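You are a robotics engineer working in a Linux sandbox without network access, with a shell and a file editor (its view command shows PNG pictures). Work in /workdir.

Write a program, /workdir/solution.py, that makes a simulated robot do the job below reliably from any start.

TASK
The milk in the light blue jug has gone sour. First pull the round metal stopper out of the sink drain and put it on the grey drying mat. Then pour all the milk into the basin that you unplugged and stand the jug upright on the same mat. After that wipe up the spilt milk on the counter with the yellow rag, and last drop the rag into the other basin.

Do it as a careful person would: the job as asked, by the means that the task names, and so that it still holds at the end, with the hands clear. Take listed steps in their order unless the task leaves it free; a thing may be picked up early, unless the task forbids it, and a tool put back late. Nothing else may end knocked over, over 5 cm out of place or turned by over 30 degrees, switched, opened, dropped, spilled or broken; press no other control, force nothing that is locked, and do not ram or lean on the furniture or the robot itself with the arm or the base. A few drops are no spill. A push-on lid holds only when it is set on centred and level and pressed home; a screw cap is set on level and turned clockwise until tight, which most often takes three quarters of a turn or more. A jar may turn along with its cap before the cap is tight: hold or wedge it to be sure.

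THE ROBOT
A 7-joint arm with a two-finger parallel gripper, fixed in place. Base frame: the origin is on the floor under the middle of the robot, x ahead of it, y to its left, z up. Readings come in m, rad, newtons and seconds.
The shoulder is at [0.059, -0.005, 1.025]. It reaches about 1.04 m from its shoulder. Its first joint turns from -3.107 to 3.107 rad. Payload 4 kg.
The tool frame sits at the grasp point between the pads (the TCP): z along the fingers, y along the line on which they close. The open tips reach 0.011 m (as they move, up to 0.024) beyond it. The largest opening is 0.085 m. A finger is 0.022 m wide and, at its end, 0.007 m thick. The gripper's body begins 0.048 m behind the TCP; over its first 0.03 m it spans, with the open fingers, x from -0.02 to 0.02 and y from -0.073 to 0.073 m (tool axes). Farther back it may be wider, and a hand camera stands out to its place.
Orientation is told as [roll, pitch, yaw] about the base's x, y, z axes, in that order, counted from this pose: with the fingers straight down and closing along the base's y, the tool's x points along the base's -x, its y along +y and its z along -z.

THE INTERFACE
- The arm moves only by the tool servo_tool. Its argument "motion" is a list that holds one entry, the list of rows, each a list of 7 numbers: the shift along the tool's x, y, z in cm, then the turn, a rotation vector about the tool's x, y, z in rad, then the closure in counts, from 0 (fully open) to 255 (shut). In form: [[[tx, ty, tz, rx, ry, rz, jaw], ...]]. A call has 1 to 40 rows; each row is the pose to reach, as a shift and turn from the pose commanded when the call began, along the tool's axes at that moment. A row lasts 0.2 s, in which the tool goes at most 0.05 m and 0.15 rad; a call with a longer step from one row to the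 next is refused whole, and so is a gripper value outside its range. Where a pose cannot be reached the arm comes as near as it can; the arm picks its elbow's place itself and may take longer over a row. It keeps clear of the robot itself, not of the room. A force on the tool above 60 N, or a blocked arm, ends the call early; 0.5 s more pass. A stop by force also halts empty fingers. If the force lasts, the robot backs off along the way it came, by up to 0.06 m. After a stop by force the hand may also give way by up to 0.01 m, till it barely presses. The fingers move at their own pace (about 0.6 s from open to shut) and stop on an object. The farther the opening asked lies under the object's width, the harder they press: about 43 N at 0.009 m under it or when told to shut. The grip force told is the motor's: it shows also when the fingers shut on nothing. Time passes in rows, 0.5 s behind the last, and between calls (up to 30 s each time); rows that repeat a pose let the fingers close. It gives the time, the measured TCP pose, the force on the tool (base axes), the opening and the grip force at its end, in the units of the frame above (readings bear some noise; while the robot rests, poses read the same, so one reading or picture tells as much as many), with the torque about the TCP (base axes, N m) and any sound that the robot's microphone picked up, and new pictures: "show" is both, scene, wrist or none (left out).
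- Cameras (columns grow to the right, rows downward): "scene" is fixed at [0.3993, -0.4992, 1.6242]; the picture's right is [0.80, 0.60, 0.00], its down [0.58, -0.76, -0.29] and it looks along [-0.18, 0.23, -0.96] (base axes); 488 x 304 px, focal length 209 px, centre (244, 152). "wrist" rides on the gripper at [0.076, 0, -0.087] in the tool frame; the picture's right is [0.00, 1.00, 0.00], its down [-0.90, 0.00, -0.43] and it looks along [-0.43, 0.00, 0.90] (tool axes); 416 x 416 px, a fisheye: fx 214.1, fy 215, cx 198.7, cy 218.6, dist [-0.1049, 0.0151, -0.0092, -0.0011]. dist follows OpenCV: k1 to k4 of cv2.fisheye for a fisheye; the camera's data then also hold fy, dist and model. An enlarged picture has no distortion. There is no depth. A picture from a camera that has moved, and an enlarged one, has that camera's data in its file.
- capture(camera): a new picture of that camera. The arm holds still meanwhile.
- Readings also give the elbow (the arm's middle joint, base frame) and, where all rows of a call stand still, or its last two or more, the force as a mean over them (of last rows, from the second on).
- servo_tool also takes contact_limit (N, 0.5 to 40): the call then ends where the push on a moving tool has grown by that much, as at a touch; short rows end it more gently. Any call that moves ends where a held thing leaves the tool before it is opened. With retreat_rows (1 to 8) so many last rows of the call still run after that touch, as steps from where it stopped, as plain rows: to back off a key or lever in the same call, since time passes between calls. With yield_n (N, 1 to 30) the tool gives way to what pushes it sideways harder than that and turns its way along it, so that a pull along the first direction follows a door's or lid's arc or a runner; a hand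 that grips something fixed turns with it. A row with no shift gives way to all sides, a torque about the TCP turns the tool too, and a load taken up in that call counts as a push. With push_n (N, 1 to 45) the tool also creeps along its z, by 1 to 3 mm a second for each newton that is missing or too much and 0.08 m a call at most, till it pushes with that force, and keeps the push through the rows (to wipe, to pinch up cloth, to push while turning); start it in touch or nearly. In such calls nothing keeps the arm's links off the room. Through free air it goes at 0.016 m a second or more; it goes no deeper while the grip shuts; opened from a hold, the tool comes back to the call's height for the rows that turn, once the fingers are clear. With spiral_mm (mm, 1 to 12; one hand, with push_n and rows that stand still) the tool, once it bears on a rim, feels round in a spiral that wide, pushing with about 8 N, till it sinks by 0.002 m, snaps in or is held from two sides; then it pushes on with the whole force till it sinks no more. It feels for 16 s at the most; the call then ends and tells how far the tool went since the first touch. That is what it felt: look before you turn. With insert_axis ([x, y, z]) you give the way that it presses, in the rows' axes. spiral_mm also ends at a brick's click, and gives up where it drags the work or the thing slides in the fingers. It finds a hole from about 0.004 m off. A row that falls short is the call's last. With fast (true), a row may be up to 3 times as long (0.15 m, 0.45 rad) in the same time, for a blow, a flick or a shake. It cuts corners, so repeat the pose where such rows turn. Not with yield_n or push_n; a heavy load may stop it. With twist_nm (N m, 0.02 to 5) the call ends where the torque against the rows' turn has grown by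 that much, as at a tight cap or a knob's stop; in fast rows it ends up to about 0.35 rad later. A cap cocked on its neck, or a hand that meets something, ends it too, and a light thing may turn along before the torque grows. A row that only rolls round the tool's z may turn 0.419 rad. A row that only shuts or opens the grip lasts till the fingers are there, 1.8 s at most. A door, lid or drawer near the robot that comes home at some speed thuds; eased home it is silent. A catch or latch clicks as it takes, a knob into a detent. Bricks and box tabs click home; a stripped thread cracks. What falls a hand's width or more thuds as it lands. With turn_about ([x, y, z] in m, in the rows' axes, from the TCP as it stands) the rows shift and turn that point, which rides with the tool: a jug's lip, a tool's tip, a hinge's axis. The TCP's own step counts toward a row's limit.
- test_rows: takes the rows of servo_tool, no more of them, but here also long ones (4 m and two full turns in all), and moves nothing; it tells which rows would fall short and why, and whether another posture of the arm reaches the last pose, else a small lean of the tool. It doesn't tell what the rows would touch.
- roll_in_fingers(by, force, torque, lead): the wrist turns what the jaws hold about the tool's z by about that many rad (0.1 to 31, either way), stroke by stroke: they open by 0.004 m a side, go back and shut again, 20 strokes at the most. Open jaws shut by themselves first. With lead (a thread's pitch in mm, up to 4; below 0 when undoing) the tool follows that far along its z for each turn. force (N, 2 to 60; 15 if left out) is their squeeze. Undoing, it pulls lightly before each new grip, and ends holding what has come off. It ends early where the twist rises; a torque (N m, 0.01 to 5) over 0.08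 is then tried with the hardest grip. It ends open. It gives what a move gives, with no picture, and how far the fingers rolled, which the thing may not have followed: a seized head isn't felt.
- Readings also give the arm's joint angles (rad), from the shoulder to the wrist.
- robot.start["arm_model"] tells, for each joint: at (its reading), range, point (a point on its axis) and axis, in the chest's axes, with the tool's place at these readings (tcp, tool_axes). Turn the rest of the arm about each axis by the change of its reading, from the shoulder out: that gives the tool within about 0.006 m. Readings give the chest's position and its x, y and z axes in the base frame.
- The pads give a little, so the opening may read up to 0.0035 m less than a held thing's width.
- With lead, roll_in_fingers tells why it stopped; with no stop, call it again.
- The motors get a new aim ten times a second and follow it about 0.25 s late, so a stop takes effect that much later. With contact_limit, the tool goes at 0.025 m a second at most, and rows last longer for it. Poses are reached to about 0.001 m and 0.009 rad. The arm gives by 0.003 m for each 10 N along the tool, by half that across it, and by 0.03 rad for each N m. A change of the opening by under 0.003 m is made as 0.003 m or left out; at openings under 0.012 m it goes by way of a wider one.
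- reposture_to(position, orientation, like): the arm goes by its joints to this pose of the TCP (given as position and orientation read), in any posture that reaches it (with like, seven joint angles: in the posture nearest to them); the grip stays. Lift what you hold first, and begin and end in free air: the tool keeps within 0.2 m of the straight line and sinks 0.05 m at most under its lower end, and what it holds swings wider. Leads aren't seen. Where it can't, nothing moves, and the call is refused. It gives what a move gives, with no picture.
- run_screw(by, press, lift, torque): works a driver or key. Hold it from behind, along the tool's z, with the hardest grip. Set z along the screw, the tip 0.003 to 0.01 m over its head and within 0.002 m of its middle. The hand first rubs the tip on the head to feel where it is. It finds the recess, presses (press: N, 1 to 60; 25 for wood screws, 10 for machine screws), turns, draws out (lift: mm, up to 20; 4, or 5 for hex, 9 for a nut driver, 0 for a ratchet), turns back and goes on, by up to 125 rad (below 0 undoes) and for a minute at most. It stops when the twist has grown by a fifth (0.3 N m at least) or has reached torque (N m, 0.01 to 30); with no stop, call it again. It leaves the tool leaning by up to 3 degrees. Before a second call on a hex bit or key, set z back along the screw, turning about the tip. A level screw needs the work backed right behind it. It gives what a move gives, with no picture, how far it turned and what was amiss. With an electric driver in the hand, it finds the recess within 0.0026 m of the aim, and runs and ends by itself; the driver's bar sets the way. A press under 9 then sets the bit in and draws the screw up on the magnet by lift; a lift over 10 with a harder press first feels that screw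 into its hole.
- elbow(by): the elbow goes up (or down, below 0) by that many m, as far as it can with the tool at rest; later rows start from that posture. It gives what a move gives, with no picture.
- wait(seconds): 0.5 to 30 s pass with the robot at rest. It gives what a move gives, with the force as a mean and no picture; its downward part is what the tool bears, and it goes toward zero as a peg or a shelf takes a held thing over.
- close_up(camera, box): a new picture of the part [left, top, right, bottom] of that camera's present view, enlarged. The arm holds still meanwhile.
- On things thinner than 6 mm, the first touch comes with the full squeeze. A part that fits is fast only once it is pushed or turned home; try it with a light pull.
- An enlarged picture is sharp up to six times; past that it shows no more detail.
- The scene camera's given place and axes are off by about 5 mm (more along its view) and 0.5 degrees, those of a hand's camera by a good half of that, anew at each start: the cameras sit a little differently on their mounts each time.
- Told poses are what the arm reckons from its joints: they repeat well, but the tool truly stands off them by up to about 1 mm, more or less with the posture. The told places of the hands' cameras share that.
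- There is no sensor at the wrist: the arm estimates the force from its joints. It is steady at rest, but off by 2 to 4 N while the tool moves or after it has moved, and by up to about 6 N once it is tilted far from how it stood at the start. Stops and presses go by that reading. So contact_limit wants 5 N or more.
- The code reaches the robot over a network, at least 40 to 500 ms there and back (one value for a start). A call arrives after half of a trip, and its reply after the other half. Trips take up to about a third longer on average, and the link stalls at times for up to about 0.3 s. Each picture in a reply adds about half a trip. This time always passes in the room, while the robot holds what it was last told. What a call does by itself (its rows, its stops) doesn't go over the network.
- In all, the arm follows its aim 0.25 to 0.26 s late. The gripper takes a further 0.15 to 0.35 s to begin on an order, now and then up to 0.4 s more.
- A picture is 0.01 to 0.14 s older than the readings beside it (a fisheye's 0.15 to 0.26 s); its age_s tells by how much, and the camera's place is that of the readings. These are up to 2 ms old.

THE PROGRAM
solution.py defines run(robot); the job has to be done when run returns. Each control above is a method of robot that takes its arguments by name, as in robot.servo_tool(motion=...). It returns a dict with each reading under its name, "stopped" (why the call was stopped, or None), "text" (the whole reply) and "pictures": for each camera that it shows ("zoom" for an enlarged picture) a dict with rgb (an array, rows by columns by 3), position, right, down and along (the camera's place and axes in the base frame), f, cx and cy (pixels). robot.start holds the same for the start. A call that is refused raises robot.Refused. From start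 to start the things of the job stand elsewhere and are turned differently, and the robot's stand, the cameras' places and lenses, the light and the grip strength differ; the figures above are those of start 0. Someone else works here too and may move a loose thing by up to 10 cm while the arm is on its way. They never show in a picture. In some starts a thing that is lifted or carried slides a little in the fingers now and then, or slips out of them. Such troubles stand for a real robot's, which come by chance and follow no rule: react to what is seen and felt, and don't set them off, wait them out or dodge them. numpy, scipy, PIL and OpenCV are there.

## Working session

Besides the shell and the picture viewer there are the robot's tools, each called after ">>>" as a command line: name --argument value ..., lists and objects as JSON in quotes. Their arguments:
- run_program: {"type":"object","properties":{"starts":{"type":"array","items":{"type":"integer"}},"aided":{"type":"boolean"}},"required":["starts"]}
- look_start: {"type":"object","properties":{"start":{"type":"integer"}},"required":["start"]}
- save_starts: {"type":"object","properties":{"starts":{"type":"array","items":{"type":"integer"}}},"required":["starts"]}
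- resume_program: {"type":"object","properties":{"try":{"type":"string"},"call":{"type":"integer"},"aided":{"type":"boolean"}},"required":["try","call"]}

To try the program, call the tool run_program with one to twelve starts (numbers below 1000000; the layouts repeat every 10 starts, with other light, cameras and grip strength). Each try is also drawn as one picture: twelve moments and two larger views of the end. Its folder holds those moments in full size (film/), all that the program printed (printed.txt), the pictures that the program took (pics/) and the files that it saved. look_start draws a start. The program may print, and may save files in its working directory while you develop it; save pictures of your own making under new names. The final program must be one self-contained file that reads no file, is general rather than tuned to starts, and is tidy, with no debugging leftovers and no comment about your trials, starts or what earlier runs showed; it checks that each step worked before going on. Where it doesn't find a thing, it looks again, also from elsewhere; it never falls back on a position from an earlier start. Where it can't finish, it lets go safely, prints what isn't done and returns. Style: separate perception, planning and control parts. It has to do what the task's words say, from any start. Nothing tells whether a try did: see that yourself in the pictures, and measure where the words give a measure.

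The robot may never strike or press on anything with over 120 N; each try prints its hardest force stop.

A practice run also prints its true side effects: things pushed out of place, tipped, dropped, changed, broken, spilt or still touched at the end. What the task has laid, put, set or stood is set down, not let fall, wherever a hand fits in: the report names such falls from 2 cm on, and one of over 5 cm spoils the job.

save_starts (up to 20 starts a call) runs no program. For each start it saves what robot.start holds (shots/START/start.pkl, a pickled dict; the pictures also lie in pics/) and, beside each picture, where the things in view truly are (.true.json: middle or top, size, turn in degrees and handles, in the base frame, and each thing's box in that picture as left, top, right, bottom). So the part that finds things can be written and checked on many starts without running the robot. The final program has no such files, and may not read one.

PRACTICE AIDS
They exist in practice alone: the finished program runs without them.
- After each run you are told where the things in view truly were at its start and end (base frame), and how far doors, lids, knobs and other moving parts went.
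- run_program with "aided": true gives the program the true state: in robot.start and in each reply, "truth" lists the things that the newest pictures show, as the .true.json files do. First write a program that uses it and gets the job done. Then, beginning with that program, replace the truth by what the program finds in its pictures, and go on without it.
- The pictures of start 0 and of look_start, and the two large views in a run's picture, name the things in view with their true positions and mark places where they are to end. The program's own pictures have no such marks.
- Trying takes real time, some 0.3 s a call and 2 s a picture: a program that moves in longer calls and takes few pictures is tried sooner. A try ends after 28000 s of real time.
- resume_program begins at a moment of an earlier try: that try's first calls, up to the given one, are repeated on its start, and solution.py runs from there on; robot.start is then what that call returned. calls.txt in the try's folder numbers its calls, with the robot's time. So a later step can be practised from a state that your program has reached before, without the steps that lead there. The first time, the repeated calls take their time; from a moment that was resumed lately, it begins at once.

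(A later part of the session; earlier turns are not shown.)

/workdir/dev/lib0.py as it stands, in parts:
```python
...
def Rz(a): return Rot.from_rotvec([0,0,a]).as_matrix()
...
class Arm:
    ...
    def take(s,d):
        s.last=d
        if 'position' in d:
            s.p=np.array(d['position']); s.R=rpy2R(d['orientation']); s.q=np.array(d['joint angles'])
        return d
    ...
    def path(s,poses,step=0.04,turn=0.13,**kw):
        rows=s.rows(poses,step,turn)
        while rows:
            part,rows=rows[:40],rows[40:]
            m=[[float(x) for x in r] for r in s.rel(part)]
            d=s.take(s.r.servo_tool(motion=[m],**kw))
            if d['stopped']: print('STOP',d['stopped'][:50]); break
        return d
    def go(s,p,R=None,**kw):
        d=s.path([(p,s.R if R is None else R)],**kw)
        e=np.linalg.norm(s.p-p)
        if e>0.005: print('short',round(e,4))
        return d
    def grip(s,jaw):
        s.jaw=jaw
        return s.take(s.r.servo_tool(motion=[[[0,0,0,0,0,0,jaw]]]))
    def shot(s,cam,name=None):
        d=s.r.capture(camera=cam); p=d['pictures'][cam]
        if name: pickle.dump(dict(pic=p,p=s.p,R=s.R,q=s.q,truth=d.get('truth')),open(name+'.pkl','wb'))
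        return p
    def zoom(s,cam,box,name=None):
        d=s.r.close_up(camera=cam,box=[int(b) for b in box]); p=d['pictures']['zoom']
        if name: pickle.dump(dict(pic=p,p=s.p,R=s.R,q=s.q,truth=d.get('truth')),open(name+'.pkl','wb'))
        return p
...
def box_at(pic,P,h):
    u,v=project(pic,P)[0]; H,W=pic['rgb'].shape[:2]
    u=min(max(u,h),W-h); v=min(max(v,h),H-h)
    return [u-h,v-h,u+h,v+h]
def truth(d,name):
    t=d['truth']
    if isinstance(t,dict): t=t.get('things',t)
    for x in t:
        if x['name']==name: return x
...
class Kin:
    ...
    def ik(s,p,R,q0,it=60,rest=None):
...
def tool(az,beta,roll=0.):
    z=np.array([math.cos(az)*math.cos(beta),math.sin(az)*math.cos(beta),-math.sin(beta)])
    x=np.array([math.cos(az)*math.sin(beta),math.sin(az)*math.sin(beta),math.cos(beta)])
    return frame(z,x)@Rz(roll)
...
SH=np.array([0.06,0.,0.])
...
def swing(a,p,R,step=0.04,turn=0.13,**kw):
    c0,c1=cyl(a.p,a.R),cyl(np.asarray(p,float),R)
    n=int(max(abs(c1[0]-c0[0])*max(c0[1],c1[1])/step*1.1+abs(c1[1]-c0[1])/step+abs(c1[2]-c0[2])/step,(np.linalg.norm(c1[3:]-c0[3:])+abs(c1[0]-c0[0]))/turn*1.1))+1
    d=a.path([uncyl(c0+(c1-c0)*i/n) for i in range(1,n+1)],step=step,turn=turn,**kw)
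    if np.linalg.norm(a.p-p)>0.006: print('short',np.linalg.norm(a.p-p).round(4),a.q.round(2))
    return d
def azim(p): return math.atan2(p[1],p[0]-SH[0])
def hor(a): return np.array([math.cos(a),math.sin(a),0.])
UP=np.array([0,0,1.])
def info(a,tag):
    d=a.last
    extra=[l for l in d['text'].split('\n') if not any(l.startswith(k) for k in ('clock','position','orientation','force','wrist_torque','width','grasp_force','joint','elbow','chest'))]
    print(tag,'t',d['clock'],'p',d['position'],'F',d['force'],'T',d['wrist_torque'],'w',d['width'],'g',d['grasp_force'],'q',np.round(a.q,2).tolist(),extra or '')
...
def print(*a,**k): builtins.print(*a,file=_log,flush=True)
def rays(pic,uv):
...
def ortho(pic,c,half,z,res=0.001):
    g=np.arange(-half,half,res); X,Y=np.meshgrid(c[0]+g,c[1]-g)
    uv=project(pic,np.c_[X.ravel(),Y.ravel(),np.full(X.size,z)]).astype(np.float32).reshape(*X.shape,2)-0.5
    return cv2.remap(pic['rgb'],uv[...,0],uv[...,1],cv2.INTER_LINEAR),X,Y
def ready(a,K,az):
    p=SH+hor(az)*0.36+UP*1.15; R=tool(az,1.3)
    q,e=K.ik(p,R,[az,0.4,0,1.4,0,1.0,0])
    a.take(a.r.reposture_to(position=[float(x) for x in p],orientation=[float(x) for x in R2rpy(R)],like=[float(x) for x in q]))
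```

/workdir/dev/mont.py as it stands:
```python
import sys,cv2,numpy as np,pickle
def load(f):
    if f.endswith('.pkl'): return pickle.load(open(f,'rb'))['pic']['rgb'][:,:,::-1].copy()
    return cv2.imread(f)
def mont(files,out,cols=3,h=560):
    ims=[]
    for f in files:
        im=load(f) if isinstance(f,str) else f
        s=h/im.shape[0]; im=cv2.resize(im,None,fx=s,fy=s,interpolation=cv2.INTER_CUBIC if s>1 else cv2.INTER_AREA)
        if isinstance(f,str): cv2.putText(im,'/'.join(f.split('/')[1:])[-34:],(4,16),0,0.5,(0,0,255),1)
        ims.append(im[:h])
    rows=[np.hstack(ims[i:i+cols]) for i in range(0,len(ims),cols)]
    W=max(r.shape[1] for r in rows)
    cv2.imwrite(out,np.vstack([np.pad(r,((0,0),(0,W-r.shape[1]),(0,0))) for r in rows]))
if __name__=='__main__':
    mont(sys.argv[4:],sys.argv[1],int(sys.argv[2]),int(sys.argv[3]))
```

>>> run_program --starts '[18,5]' --aided true

```text
start 18: the program ran to its end; ended at 26 s after 11 calls; force stops 0; side effects: none; picture: runs/010_start18/film.png
truly, at the start (base frame, m): sink stopper middle [0.617, 0.12, 0.742], turned 0.0 degrees; drying mat middle [0.605, 0.663, 0.917], turned -1.0 degrees; milk jug middle [0.276, 0.624, 0.975], turned 112.0 degrees; washing-up sink middle [0.617, 0.12, 0.811], turned 0.0 degrees; yellow rag middle [0.524, -0.076, 0.915], its own corners [[0.443, -0.104, 0.884], [0.598, -0.106, 0.881], [0.604, -0.047, 0.896], [0.448, -0.044, 0.894]], 47% lying open; disposer sink middle [0.617, -0.275, 0.824], turned 0.0 degrees; loofah scrubber middle [0.64, -0.074, 0.938]
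truly, at the end (base frame, m): sink stopper middle [0.617, 0.12, 0.742], turned 0.0 degrees; drying mat middle [0.605, 0.663, 0.917], turned -1.0 degrees; milk jug middle [0.276, 0.624, 0.975], turned 112.0 degrees; washing-up sink middle [0.617, 0.12, 0.811], turned 0.0 degrees; yellow rag middle [0.524, -0.076, 0.915], its own corners [[0.443, -0.104, 0.884], [0.598, -0.106, 0.881], [0.604, -0.047, 0.896], [0.448, -0.044, 0.894]], 47% lying open; disposer sink middle [0.617, -0.275, 0.824], turned 0.0 degrees
truly, parts that move: faucet lever turns from 0 (shut) to 28 (open) degrees: -0 at the start, -0 to -0 on the way, -0 at the end; faucet spout turns from -45 (shut) to 45 (open) degrees: 33 at the start, 33 to 33 on the way, 33 at the end; faucet mixer turns from -40 (shut) to 40 (open) degrees: 30 at the start, 30 to 30 on the way, 30 at the end

start 5: the program ran to its end; ended at 27 s after 11 calls; force stops 0; side effects: none; picture: runs/010_start5/film.png
truly, at the start (base frame, m): sink stopper middle [0.617, 0.22, 0.742], turned 0.0 degrees; drying mat middle [0.699, 0.715, 0.917], turned -1.0 degrees; milk jug middle [0.224, 0.686, 0.975], turned -141.0 degrees; washing-up sink middle [0.617, 0.22, 0.811], turned 0.0 degrees; yellow rag middle [0.524, 0.024, 0.915], its own corners [[0.443, -0.004, 0.884], [0.598, -0.006, 0.881], [0.604, 0.053, 0.896], [0.448, 0.056, 0.894]], 47% lying open; disposer sink middle [0.617, -0.175, 0.824], turned 0.0 degrees; loofah scrubber middle [0.64, 0.026, 0.938]
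truly, at the end (base frame, m): sink stopper middle [0.617, 0.22, 0.742], turned 0.0 degrees; drying mat middle [0.699, 0.715, 0.917], turned -1.0 degrees; milk jug middle [0.224, 0.686, 0.975], turned -141.0 degrees; washing-up sink middle [0.617, 0.22, 0.811], turned 0.0 degrees; yellow rag middle [0.524, 0.024, 0.915], its own corners [[0.443, -0.004, 0.884], [0.598, -0.006, 0.881], [0.604, 0.053, 0.896], [0.448, 0.056, 0.894]], 47% lying open; disposer sink middle [0.617, -0.175, 0.824], turned 0.0 degrees
truly, parts that move: faucet lever turns from 0 (shut) to 28 (open) degrees: -0 at the start, -0 to -0 on the way, -0 at the end; faucet spout turns from -45 (shut) to 45 (open) degrees: 33 at the start, 33 to 33 on the way, 33 at the end; faucet mixer turns from -40 (shut) to 40 (open) degrees: 30 at the start, 30 to 30 on the way, 30 at the end
```

```bash
cd /workdir; R=runs/010_start18; Q=runs/010_start5; cat $R/log.txt $Q/log.txt | grep -v "^v " ; python3 dev/mont.py v/a.png 4 416 $R/u0.pkl $R/u1.pkl $R/u2.pkl $R/u3.pkl $Q/u0.pkl $Q/u4.pkl $Q/u2.pkl $Q/u3.pkl
```

```text
sink stopper [0.    0.    0.742] [0.078, 0.078, 0.033] [0.726, 0.759]
drying mat [-0.012  0.543  0.917] [0.47, 0.45, 0.004] [0.915, 0.919]
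milk jug [-0.341  0.504  0.975] [0.137, 0.092, 0.12] [0.915, 1.035]
washing-up sink [0.    0.    0.811] [0.434, 0.374, 0.208] [0.707, 0.915]
yellow rag [-0.093 -0.196  0.915] None None
disposer sink [ 0.    -0.395  0.824] [0.434, 0.388, 0.182] [0.733, 0.915]
loofah scrubber [ 0.023 -0.194  0.938] None None
faucet lever [ 0.216 -0.195  1.063] None None
faucet spout [ 0.207 -0.205  1.008] None None
faucet mixer [ 0.276 -0.16   1.014] None None
sink stopper [0.    0.    0.742] [0.078, 0.078, 0.033] [0.726, 0.759]
drying mat [0.082 0.495 0.917] [0.47, 0.45, 0.004] [0.915, 0.919]
milk jug [-0.393  0.466  0.975] [0.137, 0.092, 0.12] [0.915, 1.035]
washing-up sink [0.    0.    0.811] [0.434, 0.374, 0.208] [0.707, 0.915]
yellow rag [-0.093 -0.196  0.915] None None
disposer sink [ 0.    -0.395  0.824] [0.434, 0.388, 0.182] [0.733, 0.915]
loofah scrubber [ 0.023 -0.194  0.938] None None
faucet lever [ 0.216 -0.195  1.063] None None
faucet spout [ 0.207 -0.205  1.008] None None
faucet mixer [ 0.276 -0.16   1.014] None None
```

View /workdir/v/a.png

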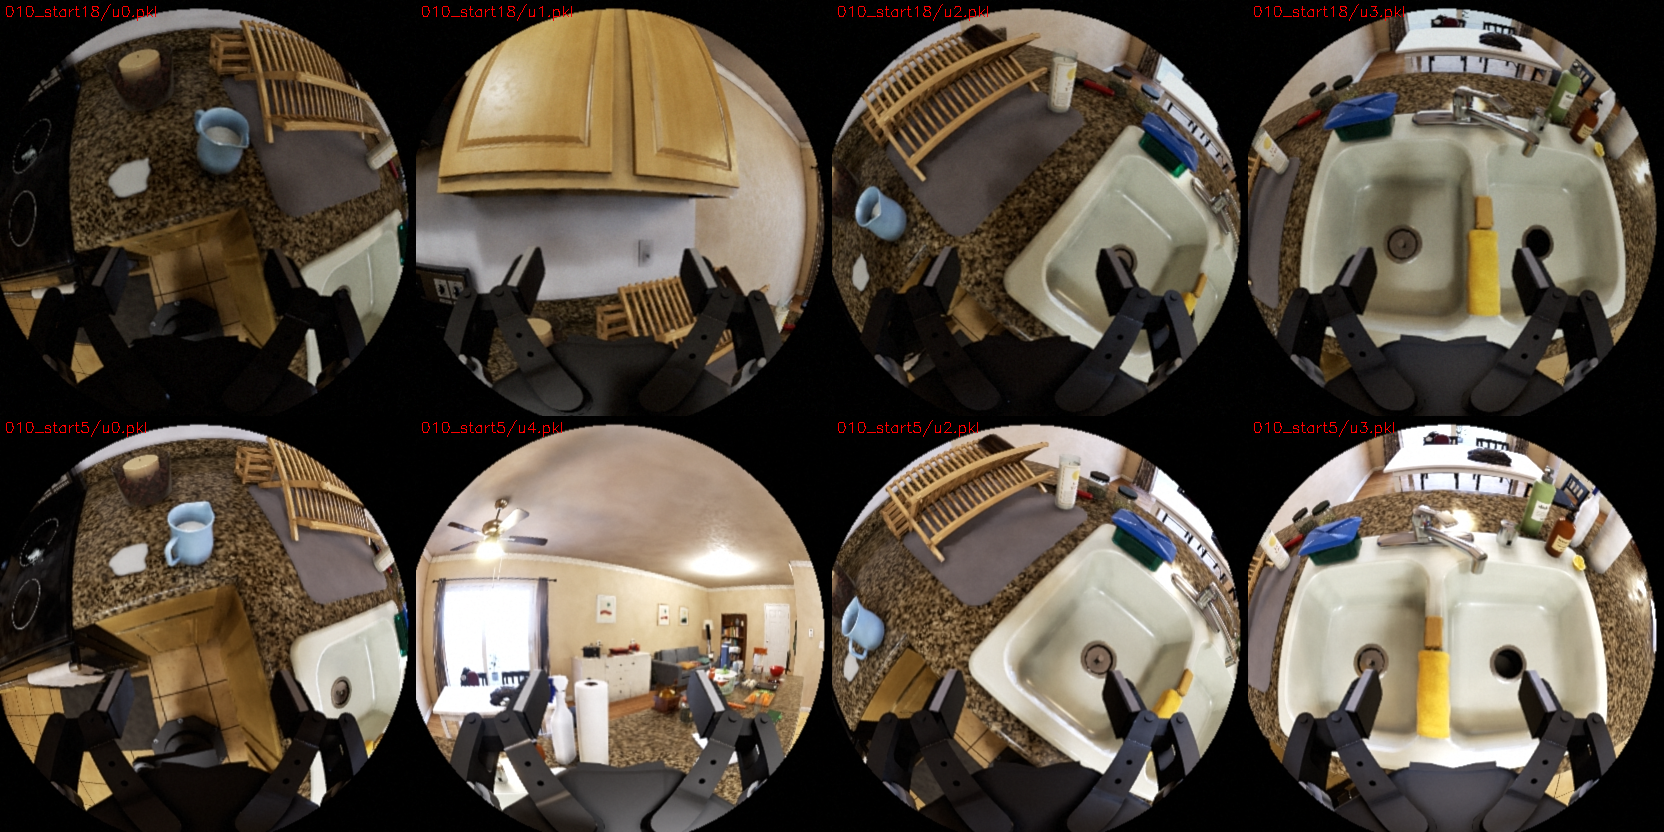

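```bash
cd /workdir; cat > dev/m2.py <<'EOF'
import sys; sys.path.insert(0,'dev')
from lib0 import *
import builtins; print=builtins.print
def L(f): return pickle.load(open(f,'rb'))['pic']
def tri(obs):
    A=np.zeros((3,3)); b=np.zeros(3)
    for pic,uv in obs:
        d=rays(pic,uv)[0]; M=np.eye(3)-np.outer(d,d); A+=M; b+=M@pic['position']
    return np.linalg.solve(A,b)
w1,w2,h0=L('runs/004_start3/w1.pkl'),L('runs/004_start3/w2.pkl'),L('runs/004_start3/h0.pkl')
s=416/560; t=304/500
for n,a,b,c in [('leg foot',(1003,278),(1565,285),(1252,250)),('lower bar end',(1043,235),(1605,237),(1262,197)),('top of frame',(945,50),(1495,73),None)]:
    obs=[(w1,((a[0]-560)*s,a[1]*s)),(w2,((b[0]-1120)*s,b[1]*s))]
    if c: obs.append((h0,((c[0]-803)*t,c[1]*t)))
    P=tri(obs); print(n,P.round(3),'from mat near corner',(P-[0.705-0.235,0.581-0.225,0]).round(3))
w=L('runs/010_start18/u1.pkl'); print(w['position'])
for y in (0.75,0.8,0.85):
    d=rays(w,[(560-416,197)])[0]; print(y,w['position']+d*(y-w['position'][1])/d[1])
d=rays(w,[(560-416,298)])[0]; print('backsplash top',w['position']+d*(1.015-w['position'][2])/d[2])
ims=[]
for f,c in (('runs/010_start5/u2.pkl',(0.55,0.6)),('runs/010_start18/u2.pkl',(0.55,0.5))):
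    im,X,Y=ortho(L(f),c,0.45,0.917,0.00125); im=im[:,:,::-1].copy()
    for k in range(0,720,80): cv2.line(im,(k,0),(k,720),(0,255,0),1); cv2.line(im,(0,k),(720,k),(0,255,0),1); cv2.putText(im,'%.2f'%X[0,k],(k+2,12),0,0.4,(0,255,255)); cv2.putText(im,'%.2f'%Y[k,0],(2,k+24),0,0.4,(0,255,255))
    ims.append(im)
cv2.imwrite('v/a.png',np.hstack(ims))
EOF
python3 dev/m2.py
```

```text
leg foot [0.505 0.543 0.931] from mat near corner [0.035 0.187 0.931]
lower bar end [0.491 0.514 1.019] from mat near corner [0.021 0.158 1.019]
top of frame [0.496 0.76  1.159] from mat near corner [0.026 0.404 1.159]
[0.2031 0.3641 1.3853]
0.75 [0.24445174 0.75       1.40726043]
0.8 [0.24980957 0.8        1.41010578]
0.85 [0.2551674  0.85       1.41295113]
backsplash top [0.2718841  1.19910322 1.015     ]
```

View /workdir/v/a.png

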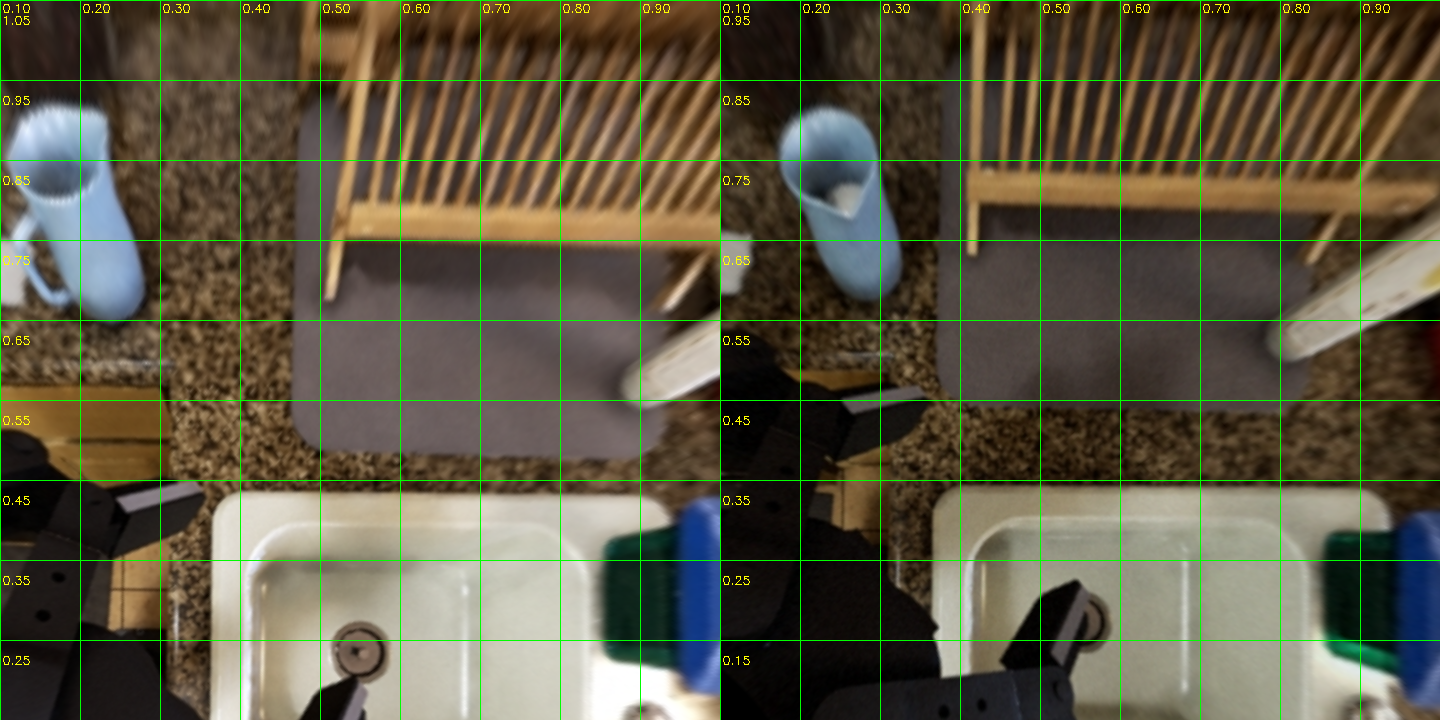

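```bash
cd /workdir; cat > dev/e9.py <<'EOF'
D=math.radians
def wrap(a): return (a+math.pi)%(2*math.pi)-math.pi
def ang(v): return math.atan2(v[1],v[0])
def margin(K,poses):
    q=np.array([azim(poses[0][0]),0.5,0,1.4,0,1.0,0]); m=9
    for p,R in poses:
        q,e=K.ik(p,R,q,it=30)
        if e>0.002: return -1
        m=min(m,np.minimum(q-K.lim[:,0],K.lim[:,1]-q).min(),q[3]-0.25,abs(q[5])-0.15)
    return m
def tr(robot,name,tag=''):
    for cam in ('wrist','scene'):
        t=truth(robot.capture(camera=cam),name)
        if t: 
            print('   T',tag,name,t['centre'],'yaw',t.get('yaw'),'tilt',t.get('tilt'),t.get('foot_top_z')); return t
    print('   T',tag,name,'not seen')
def jugpose(J):
    hy=D(J['yaw']); ax=np.array(J['centre'])-0.011*hor(hy); ax[2]=0.915; return ax,hy
def look(a,P,name,h=70):
    w=a.shot('wrist',name); a.zoom('wrist',box_at(w,P,h),name+'z')
    return pickle.load(open(name+'.pkl','rb'))
def run(robot):
    a=Arm(robot); s=robot.start; K=Kin(s)
    ready(a,K,azim(a.p)); seen={}
    azs=[-60,-20,20,60,90]
    if azim(a.p)>0: azs=azs[::-1]
    for az in azs:
        swing(a,SH+hor(D(az))*0.42+UP*1.2,tool(D(az),D(52))); a.shot('wrist',f'sv{az}')
        for t in pickle.load(open(f'sv{az}.pkl','rb'))['truth']: seen[t['name']]=t
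    st=np.array(seen['sink stopper']['centre']); mat=seen['drying mat']; ky=D(seen['washing-up sink']['yaw']); KR=Rz(ky)
    corner=np.array(mat['centre'])+KR@[-0.235,-0.225,0]
    # stopper
    R=tool(azim(st),D(68)); top=st*[1,1,0]
    swing(a,top+UP*1.02,R); look(a,st,'st0',35)
    a.go(top+UP*0.85); look(a,st,'st1',60); a.jaw=110
    a.go(top+UP*0.81); look(a,st,'st2',80)
    a.go(top+UP*0.765-0.012*R[:,2]*[1,1,0],step=0.01,contact_limit=8); a.grip(255); info(a,'grip')
    a.go(a.p+UP*0.03,step=0.01); a.go(a.p*[1,1,0]+UP*1.02); info(a,'up'); tr(robot,'sink stopper')
    spot=corner+KR@[0.07,0.07,0]
    swing(a,spot*[1,1,0]+UP*1.02,tool(azim(spot),D(68))); info(a,'over'); tr(robot,'sink stopper')
    a.go(spot+UP*0.06); a.go(spot+UP*0.025,step=0.004,contact_limit=6); info(a,'set')
    a.grip(110); a.go(a.p+UP*0.12); look(a,spot,'st3'); tr(robot,'sink stopper')
    # jug
    ax,hy=jugpose(seen['milk jug'])
    for n in range(5):
        az=azim(ax); swing(a,a.p*[1,1,0]+UP*max(a.p[2],1.12),a.R)
        swing(a,ax-hor(az)*0.07+UP*0.21,tool(az,D(58))); d=look(a,ax+UP*0.08,f'jl{n}',80)
        ax,hy=jugpose(truth(d,'milk jug')); az=azim(ax); print('jug',ax.round(3),round(math.degrees(hy)))
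        err=wrap(az-D(155)-hy)
        if abs(err)<D(25): break
        free=ang(-hor(az)-hor(ky)); best=None
        for f in (1,0.66,0.5,0.33):
            for dw in [k*x for k in (1,-1) for x in (40,60,80,100,120,135)]:
                wa=hy+D(dw); turn=err*f
                off=max(abs(wrap(wa+turn*u-free)) for u in (0,0.5,1))
                if off>D(78): continue
                for lean in (0,15,30,45):
                    P=[(ax+0.041*hor(wa+turn*u)+UP*0.106,tool(wa+turn*u-D(90),D(90-lean))) for u in (0,0.5,1)]
                    m=margin(K,[(P[0][0]+UP*0.04,P[0][1])]+P)
                    if m>0.05:
                        c=lean/45+off/2-min(m,0.3)*3
                        if best is None or c<best[0]: best=(c,wa,turn,lean,m)
                        break
            if best: break
        print('turn',np.degrees([err,best[1]-ky,best[2]]).round(),best[3:]); c,wa,turn,lean,m=best
        P=[(ax+0.041*hor(wa+turn*u)+UP*0.106,tool(wa+turn*u-D(90),D(90-lean))) for u in np.linspace(0,1,int(abs(turn)/0.08)+2)]
        a.jaw=150; swing(a,P[0][0]+UP*0.06,P[0][1]); d=look(a,ax+UP*0.1,f'jp{n}',110)
        ax2,hy2=jugpose(truth(d,'milk jug'))
        if np.linalg.norm(ax2-ax)>0.004: print('MOVED',ax2-ax); ax=ax2; continue
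        a.go(P[0][0],step=0.01,contact_limit=8); a.grip(255); info(a,'pinch')
        a.path(P[1:]); info(a,'turned'); a.grip(150); a.go(a.p+UP*0.07,step=0.02)
    for n in range(3):
        R=tool(hy+D(105),D(45)); g=ax+0.073*hor(hy)+UP*0.064; a.jaw=175; pre=g-0.07*R[:,2]
        swing(a,pre+UP*0.06,R); a.go(pre); d=look(a,ax+UP*0.06,f'jg{n}',120); info(a,'pre')
        ax2,hy2=jugpose(truth(d,'milk jug'))
        if np.linalg.norm(ax2-ax)<0.004: break
        print('MOVED',ax2-ax); ax,hy=ax2,hy2; a.go(pre+UP*0.08)
    a.go(g,step=0.01,contact_limit=8); a.grip(255); info(a,'loop'); a.shot('wrist','jh0')
    a.go(g+UP*0.055,step=0.008); info(a,'lift'); a.shot('wrist','jh1'); tr(robot,'milk jug')
    Gp=Rz(-hy)@(g-ax); GR=Rz(-hy)@R; lip=np.array([-0.058,0,0.118])
    def pose(lp,hyaw,tilt):
        Rj=Rz(hyaw)@Rot.from_rotvec([0,-tilt,0]).as_matrix(); return lp+Rj@(Gp-lip),Rj@GR
    hp=azim(st)-D(25)-D(105); L=top+0.0*hor(hp)
    def pp(t): return pose(L+UP*np.interp(t,[0,15,55,120],[1.088,1.04,0.925,0.915]),hp,D(t))
    swing(a,*pp(0),step=0.025,turn=0.08); info(a,'basin'); tr(robot,'milk jug'); t0=0
    for t1 in (45,70,95,120):
        a.path([pp(t) for t in np.linspace(t0,t1,int((t1-t0)/(3 if t0==0 else 1.5))+1)[1:]]); t0=t1
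        info(a,'tilt%d'%t1); a.shot('wrist',f'jt{t1}')
    tr(robot,'milk jug'); a.zoom('scene',box_at(s['pictures']['scene'],L+UP*0.9,70),'jts')
    a.take(robot.wait(seconds=4)); a.shot('wrist','jt121')
    a.path([pp(t) for t in np.linspace(120,0,25)[1:]]); info(a,'back'); a.shot('wrist','jh2'); tr(robot,'milk jug')
    spot=corner+KR@[0.22,0.085,0.002]; hq=azim(spot)-D(30)-D(105)
    R=Rz(hq)@GR; p=spot+Rz(hq)@Gp
    swing(a,p+UP*0.055,R,step=0.03); a.go(p+UP*0.015); a.go(p-UP*0.012,step=0.004,contact_limit=6); info(a,'set'); tr(robot,'milk jug')
    a.go(a.p+UP*0.001); a.grip(175); a.go(a.p-0.07*a.R[:,2],step=0.015); a.go(a.p+UP*0.09); info(a,'off')
    swing(a,spot-hor(azim(spot))*0.07+UP*0.21,tool(azim(spot),D(58))); look(a,spot+UP*0.06,'je',80); tr(robot,'milk jug')
    # rag
    sp=st+KR@[-0.525,0.5,0]; sp[2]=0.915; az=azim(sp)
    swing(a,sp-hor(az)*0.10+UP*0.2,tool(az,D(58))); look(a,sp,'sp0',80)
    rag=np.array(seen['yellow rag']['centre']); a.jaw=0
    swing(a,rag*[1,1,0]+UP*1.08,tool(ky,D(78))); d=look(a,rag,'rg0',80); print(truth(d,'yellow rag')['centre'])
    a.go(rag*[1,1,0]+UP*0.932,step=0.02,contact_limit=10); a.grip(255); info(a,'raggrip')
    a.go(a.p+UP*0.035,step=0.004); a.go(a.p+UP*0.1); info(a,'ragup'); a.shot('wrist','rg1')
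    R=tool(az,D(75)); swing(a,sp+UP*0.15,R); info(a,'ragover'); a.go(sp+UP*0.05); a.go(sp+UP*0.02,step=0.005,contact_limit=6); z=a.p[2]; info(a,'dab')
    a.take(robot.wait(seconds=2))
    for k in range(3):
        P=[sp+Rz(az)@[y,x,0] for i,x in enumerate(np.linspace(-0.06,0.06,7)*(-1)**k) for y in ((-0.03,0.03) if i%2 else (0.03,-0.03))]
        if k: swing(a,P[0]+UP*0.12,R); a.go(P[0]+UP*0.05); a.go(P[0]+UP*0.02,step=0.005,contact_limit=6); z=a.p[2]
        a.path([(p*[1,1,0]+UP*z,R) for p in P],step=0.02,push_n=5); info(a,'wiped')
        a.go(a.p+UP*0.12); swing(a,sp-hor(az)*0.18+UP*0.2,tool(az,D(58))); look(a,sp,f'sp{k+1}',70)
    o=np.array(seen['disposer sink']['centre'])*[1,1,0]+KR@[-0.07,-0.02,0]
    swing(a,o+UP*1.08,tool(azim(o),D(65))); info(a,'other'); a.go(o+UP*0.85); a.grip(0); a.go(o+UP*1.08); look(a,o+UP*0.76,'rg2'); tr(robot,'yellow rag')
EOF
cat dev/lib0.py dev/e9.py > solution.py
```

```text
(no output)
```

>>> run_program --starts '[8,4]' --aided true

```text
start 8: the program ran to its end; ended at 249 s after 144 calls; force stops 0; side effects: none; picture: runs/011_start8/film.png
truly, at the start (base frame, m): sink stopper middle [0.617, 0.12, 0.742], turned 0.0 degrees; drying mat middle [0.605, 0.663, 0.917], turned -1.0 degrees; milk jug middle [0.276, 0.624, 0.975], turned 112.0 degrees; washing-up sink middle [0.617, 0.12, 0.811], turned 0.0 degrees; yellow rag middle [0.524, -0.076, 0.915], its own corners [[0.443, -0.104, 0.884], [0.598, -0.106, 0.881], [0.604, -0.047, 0.896], [0.448, -0.044, 0.894]], 47% lying open; disposer sink middle [0.617, -0.275, 0.824], turned 0.0 degrees
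truly, at the end (base frame, m): sink stopper middle [0.443, 0.511, 0.935], turned 41.0 degrees; drying mat middle [0.605, 0.663, 0.917], turned -1.0 degrees; milk jug middle [0.593, 0.511, 0.979], turned -90.0 degrees; washing-up sink middle [0.617, 0.12, 0.811], turned 0.0 degrees; yellow rag middle [0.56, -0.289, 0.749], its own corners [[0.484, -0.288, 0.748], [0.618, -0.31, 0.743], [0.626, -0.314, 0.716], [0.496, -0.272, 0.747]], 37% lying open; disposer sink middle [0.617, -0.275, 0.824], turned 0.0 degrees; loofah scrubber middle [0.64, -0.074, 0.938]; faucet spout middle [0.824, -0.085, 1.008], turned to 33.0 degrees (shut -45.0, open 45.0); faucet lever middle [0.833, -0.075, 1.063], turned to -0.0 degrees (shut 0.0, open 28.0); hand soap bottle middle [0.89, -0.395, 1.004], turned -62.0 degrees; squeezed lemon half middle [0.847, -0.468, 0.943], turned -50.0 degrees; faucet mixer middle [0.893, -0.04, 1.014], turned to 30.0 degrees (shut -40.0, open 40.0); dish foam bottle middle [0.982, -0.347, 1.027], turned -50.0 degrees
truly, parts that move: faucet lever turns from 0 (shut) to 28 (open) degrees: -0 at the start, -0 to -0 on the way, -0 at the end; faucet spout turns from -45 (shut) to 45 (open) degrees: 33 at the start, 33 to 33 on the way, 33 at the end; faucet mixer turns from -40 (shut) to 40 (open) degrees: 30 at the start, 30 to 30 on the way, 30 at the end; disposer plate turns from 0 (shut) to 360 (open) degrees: 0 at the start, 0 to 0 on the way, 0 at the end; narrow drawer slides from 0 (shut) to 420 (open) mm: 0 at the start, 0 to 0 on the way, 0 at the end

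start 4: the program ran to its end; ended at 256 s after 134 calls; force stops 0; side effects: none; picture: runs/011_start4/film.png
truly, at the start (base frame, m): sink stopper middle [0.451, -0.422, 0.742], turned -45.0 degrees; drying mat middle [0.858, -0.129, 0.917], turned -46.0 degrees; milk jug middle [0.52, 0.197, 0.975], turned 170.0 degrees; washing-up sink middle [0.451, -0.422, 0.811], turned -45.0 degrees; yellow rag middle [0.246, -0.495, 0.915], its own corners [[0.169, -0.457, 0.884], [0.278, -0.569, 0.881], [0.324, -0.531, 0.896], [0.215, -0.419, 0.894]], 47% lying open; disposer sink middle [0.171, -0.701, 0.824], turned -45.0 degrees; loofah scrubber middle [0.33, -0.575, 0.938]
truly, at the end (base frame, m): sink stopper middle [0.637, -0.123, 0.935], turned -10.0 degrees; drying mat middle [0.858, -0.129, 0.917], turned -46.0 degrees; milk jug middle [0.74, -0.224, 0.979], turned -154.0 degrees; washing-up sink middle [0.451, -0.422, 0.811], turned -45.0 degrees; yellow rag middle [0.116, -0.664, 0.75], its own corners [[0.091, -0.601, 0.748], [0.115, -0.748, 0.748], [0.142, -0.723, 0.707], [0.129, -0.61, 0.749]], 42% lying open; disposer sink middle [0.171, -0.701, 0.824], turned -45.0 degrees; loofah scrubber middle [0.33, -0.575, 0.938]; faucet spout middle [0.453, -0.713, 1.008], turned to 33.0 degrees (shut -45.0, open 45.0); faucet lever middle [0.465, -0.712, 1.063], turned to -0.0 degrees (shut 0.0, open 28.0); hand soap bottle middle [0.28, -0.979, 1.004], turned -107.0 degrees; squeezed lemon half middle [0.198, -1.0, 0.943], turned -95.0 degrees; faucet mixer middle [0.533, -0.73, 1.014], turned to 30.0 degrees (shut -40.0, open 40.0); dish foam bottle middle [0.379, -1.01, 1.027], turned -95.0 degrees
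truly, parts that move: faucet lever turns from 0 (shut) to 28 (open) degrees: -0 at the start, -0 to -0 on the way, -0 at the end; faucet spout turns from -45 (shut) to 45 (open) degrees: 33 at the start, 33 to 33 on the way, 33 at the end; faucet mixer turns from -40 (shut) to 40 (open) degrees: 30 at the start, 30 to 30 on the way, 30 at the end; disposer plate turns from 0 (shut) to 360 (open) degrees: 0 at the start, 0 to 0 on the way, 0 at the end; narrow drawer slides from 0 (shut) to 420 (open) mm: 0 at the start, 0 to 0 on the way, 0 at the end; second sink cabinet door turns from 0 (shut) to 105 (open) degrees: 0 at the start, 0 to 0 on the way, 0 at the end
```

```bash
cd /workdir; cat > dev/lg.sh <<'EOF'
#!/bin/bash
sed -E 's/ T \[[^]]*\] w/ w/; s/ t [0-9.]+ p/ p/; s/\["stopped.*//; s/\[.mean force.*//' "$1/log.txt" | grep -v '^STOP'
EOF
chmod +x dev/lg.sh; dev/lg.sh runs/011_start8; echo; dev/lg.sh runs/011_start4 | grep -E "^(   T|turn|jug|loop|lift|basin|tilt120|back|set|MOVED|short)"; R=runs/011_start8; python3 dev/mont.py v/a.png 5 360 $R/jl0z.pkl $R/jp0.pkl $R/jg0.pkl $R/jh1.pkl $R/jt45.pkl $R/jt70.pkl $R/jt121.pkl $R/jh2.pkl $R/jez.pkl $R/rg2.pkl
```

```text
grip p [0.6125, 0.1194, 0.7652] F [0.4, 0.1, -1.3] w 0.0212 g 31.5 q [0.43, 0.79, 0.32, 1.86, -1.04, 0.25, 0.95] 
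up p [0.6129, 0.12, 1.0197] F [-1.0, 1.2, -1.2] w 0.0212 g 32.3 q [0.79, 0.47, 0.88, 1.57, -0.53, 0.93, 0.42] 
   T  sink stopper [0.617, 0.12, 0.997] yaw 0.0 tilt 0 [0.98, 1.013]
over p [0.4391, 0.5077, 1.0192] F [0.1, -0.2, -1.4] w 0.0212 g 31.6 q [1.3, 0.58, 0.65, 1.31, -0.47, 1.0, 0.32] 
   T  sink stopper [0.442, 0.511, 0.997] yaw 41.0 tilt 0 [0.98, 1.013]
short 0.0163
set p [0.4404, 0.5081, 0.9583] F [1.2, 1.4, -0.4] w 0.0212 g 31.4 q [1.28, 0.63, 0.61, 1.43, -0.53, 0.83, 0.39] 
   T  sink stopper [0.443, 0.511, 0.935] yaw 41.0 tilt 0 [0.919, 0.952]
jug [0.28  0.614 0.915] 112
turn [163. 152. 108.] (15, np.float64(0.34704644439020704))
pinch p [0.2446, 0.6322, 1.0213] F [0.0, -2.3, 2.3] w 0.0088 g 31.8 q [1.58, 0.73, 0.6, 0.98, -0.37, 1.26, -0.01] 
turned p [0.2746, 0.5753, 1.0217] F [1.5, 0.4, 2.5] w 0.0084 g 32.0 q [1.11, 0.84, 0.08, 0.69, -0.32, 1.68, 1.89] 
short 0.0203 [ 1.05  0.97 -0.35  0.18  0.02  2.05  1.72]
jug [0.278 0.61  0.915] -134
turn [  49. -174.   49.] (0, np.float64(0.16670660525500514))
pinch p [0.2382, 0.6066, 1.0207] F [2.7, 0.3, 0.6] w 0.0072 g 31.5 q [1.26, 0.85, -0.12, 0.64, 0.11, 1.65, 0.35] 
turned p [0.2542, 0.575, 1.0227] F [0.2, -0.5, 1.8] w 0.0072 g 31.4 q [1.13, 0.79, -0.3, 0.78, 0.21, 1.6, 1.18] 
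jug [0.275 0.602 0.915] -87
pre p [0.2323, 0.5137, 1.0288] F [0.2, -0.7, 0.1] w 0.0268 g 0.2 q [1.47, 0.45, -0.26, 1.66, 1.02, 1.14, -1.89] 
loop p [0.2785, 0.5301, 0.9798] F [-0.5, 0.6, -0.8] w 0.0108 g 31.6 q [1.42, 0.54, -0.19, 1.69, 1.1, 0.98, -1.94] 
lift p [0.2793, 0.5294, 1.0328] F [-0.3, 0.6, -6.9] w 0.0108 g 31.7 q [1.4, 0.47, -0.22, 1.61, 1.02, 1.07, -1.79] 
   T  milk jug [0.279, 0.59, 1.027] yaw -86.0 tilt 2 [0.964, 1.089]
basin p [0.5546, 0.0035, 1.0344] F [-0.8, -1.3, -5.4] w 0.0108 g 31.8 q [0.4, 0.08, 0.24, 2.14, 0.98, 0.31, -1.24] 
   T  milk jug [0.586, 0.056, 1.028] yaw -117.0 tilt 2 [0.965, 1.09]
tilt45 p [0.5564, 0.005, 1.0076] F [1.2, -1.0, -5.8] w 0.0108 g 31.3 q [0.62, 0.43, 0.15, 1.85, 1.01, 1.04, -1.02] 
tilt70 p [0.5727, 0.035, 1.027] F [0.1, -2.1, -4.7] w 0.0108 g 31.8 q [0.73, 0.69, 0.17, 1.56, 1.01, 1.43, -0.74] 
tilt95 p [0.5968, 0.0826, 1.0535] F [0.7, -2.4, -3.1] w 0.0108 g 32.2 q [0.8, 0.93, 0.22, 1.28, 1.1, 1.72, -0.4] 
tilt120 p [0.6255, 0.1364, 1.0562] F [0.3, -4.2, -2.9] w 0.0108 g 31.9 q [0.89, 1.2, 0.39, 1.04, 1.19, 1.84, -0.02] 
   T  milk jug [0.612, 0.104, 1.006] yaw 60.0 tilt 121 [0.915, 1.097]
back p [0.5558, 0.0037, 1.0342] F [-1.8, -1.2, -3.3] w 0.0108 g 31.7 q [0.53, 0.09, 0.37, 2.14, 0.95, 0.31, -1.22] 
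   T  milk jug [0.587, 0.057, 1.028] yaw -117.0 tilt 2 [0.966, 1.091]
short 0.0135
set p [0.5899, 0.45, 0.9845] F [-0.7, -0.2, -2.4] w 0.0108 g 31.9 q [0.98, 0.6, 0.15, 1.54, 0.84, 0.47, -1.3] 
   T  milk jug [0.593, 0.511, 0.98] yaw -89.0 tilt 1 [0.918, 1.041]
off p [0.5418, 0.4368, 1.1245] F [0.0, 0.8, -1.1] w 0.0268 g 0.0 q [0.97, 0.39, 0.03, 1.41, 0.66, 0.8, -1.03] 
   T  milk jug [0.593, 0.511, 0.979] yaw -90.0 tilt 0 [0.919, 1.039]
[0.524, -0.076, 0.915]
raggrip p [0.5233, -0.0739, 0.9334] F [-1.2, 5.1, 2.7] w 0.0428 g 31.2 q [-0.15, 0.36, 0.05, 1.82, -0.09, 0.75, 0.26] 
ragup p [0.5243, -0.0763, 1.0669] F [-0.5, 2.0, -0.2] w 0.006 g 7.7 q [-0.14, 0.24, 0.07, 1.54, -0.06, 1.16, 0.22] 
ragover p [0.0909, 0.6193, 1.066] F [1.1, 0.4, -1.0] w 0.006 g 7.3 q [1.31, 0.6, -0.44, 1.04, 0.29, 1.28, -0.17] 
short 0.0158
dab p [0.0926, 0.6209, 0.9508] F [0.5, 0.2, 1.9] w 0.006 g 7.5 q [1.29, 0.67, -0.41, 1.31, 0.33, 0.95, -0.23] 
wiped p [0.0298, 0.5969, 0.9468] F [-1.8, 3.1, 9.0] w 0.006 g 8.0 q [1.41, 0.61, -0.38, 1.42, 0.34, 0.9, -0.36] 
short 0.0058
short 0.0168
wiped p [0.1505, 0.5914, 0.9485] F [0.7, 4.8, 7.8] w 0.006 g 7.4 q [1.14, 0.62, -0.44, 1.41, 0.3, 0.9, -0.1] 
short 0.0066
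short 0.0166
wiped p [0.0303, 0.5969, 0.9486] F [0.2, 6.8, 7.1] w 0.006 g 7.0 q [1.39, 0.62, -0.41, 1.41, 0.36, 0.91, -0.37] 
short 0.0056
other p [0.547, -0.2952, 1.08] F [-1.2, 1.1, 0.7] w 0.006 g 7.6 q [-0.23, 0.32, 0.44, 1.48, -0.21, 0.94, 0.16] 
   T  yellow rag [0.56, -0.289, 0.749] yaw None tilt None None

   T  sink stopper [0.452, -0.423, 0.997] yaw -45.0 tilt 1 [0.98, 1.014]
   T  sink stopper [0.637, -0.123, 0.997] yaw -10.0 tilt 1 [0.98, 1.014]
short 0.0161
set p [0.6326, -0.1223, 0.9581] F [-1.2, -0.6, 0.8] w 0.0207 g 26.7 q [-0.61, 0.56, -0.63, 1.58, 0.52, 0.75, -0.41] 
   T  sink stopper [0.637, -0.123, 0.935] yaw -10.0 tilt 0 [0.919, 0.952]
jug [0.531 0.195 0.915] 170
turn [ 58. 175.  58.] (0, np.float64(0.5722935522007935))
turned p [0.4896, 0.1887, 1.023] F [-0.8, -3.6, 4.1] w 0.0077 g 26.7 q [-0.24, 0.68, -1.22, 1.41, 0.64, 1.48, 0.73] 
jug [0.524 0.191 0.915] -136
loop p [0.4712, 0.1406, 0.9789] F [1.2, -0.3, 0.6] w 0.0109 g 26.8 q [0.87, 0.29, 0.03, 2.1, 1.06, 0.9, -2.14] 
lift p [0.4722, 0.14, 1.0342] F [-1.8, -1.4, -5.1] w 0.0109 g 26.9 q [0.85, 0.2, 0.01, 1.99, 0.94, 1.02, -1.93] 
   T  milk jug [0.517, 0.181, 1.029] yaw -135.0 tilt 2 [0.967, 1.091]
basin p [0.3212, -0.4286, 1.0318] F [-0.9, 1.2, -5.1] w 0.0109 g 27.0 q [-0.26, 0.11, 0.66, 2.14, 0.84, 0.25, -1.12] 
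   T  milk jug [0.382, -0.428, 1.027] yaw -176.0 tilt 1 [0.965, 1.088]
tilt120 p [0.4701, -0.4211, 1.0554] F [-0.6, -1.6, -4.7] w 0.0109 g 26.6 q [-0.08, 1.24, 0.58, 1.01, 1.04, 1.75, 0.05] 
   T  milk jug [0.435, -0.424, 1.005] yaw 1.0 tilt 121 [0.914, 1.095]
back p [0.3199, -0.4288, 1.0346] F [-2.3, 0.5, -3.4] w 0.0109 g 26.9 q [-0.25, 0.1, 0.65, 2.13, 0.86, 0.28, -1.13] 
   T  milk jug [0.381, -0.427, 1.029] yaw -176.0 tilt 2 [0.967, 1.092]
short 0.012
set p [0.6832, -0.2517, 0.983] F [-1.3, -0.7, -2.2] w 0.0109 g 26.8 q [0.05, 0.57, 0.38, 1.63, 0.65, 0.37, -1.18] 
   T  milk jug [0.738, -0.225, 0.979] yaw -152.0 tilt 0 [0.919, 1.04]
   T  milk jug [0.74, -0.224, 0.979] yaw -154.0 tilt 0 [0.919, 1.039]
short 0.0142
short 0.0063
short 0.0141
short 0.0151
short 0.0065
   T  yellow rag [0.116, -0.664, 0.75] yaw None tilt None None
```

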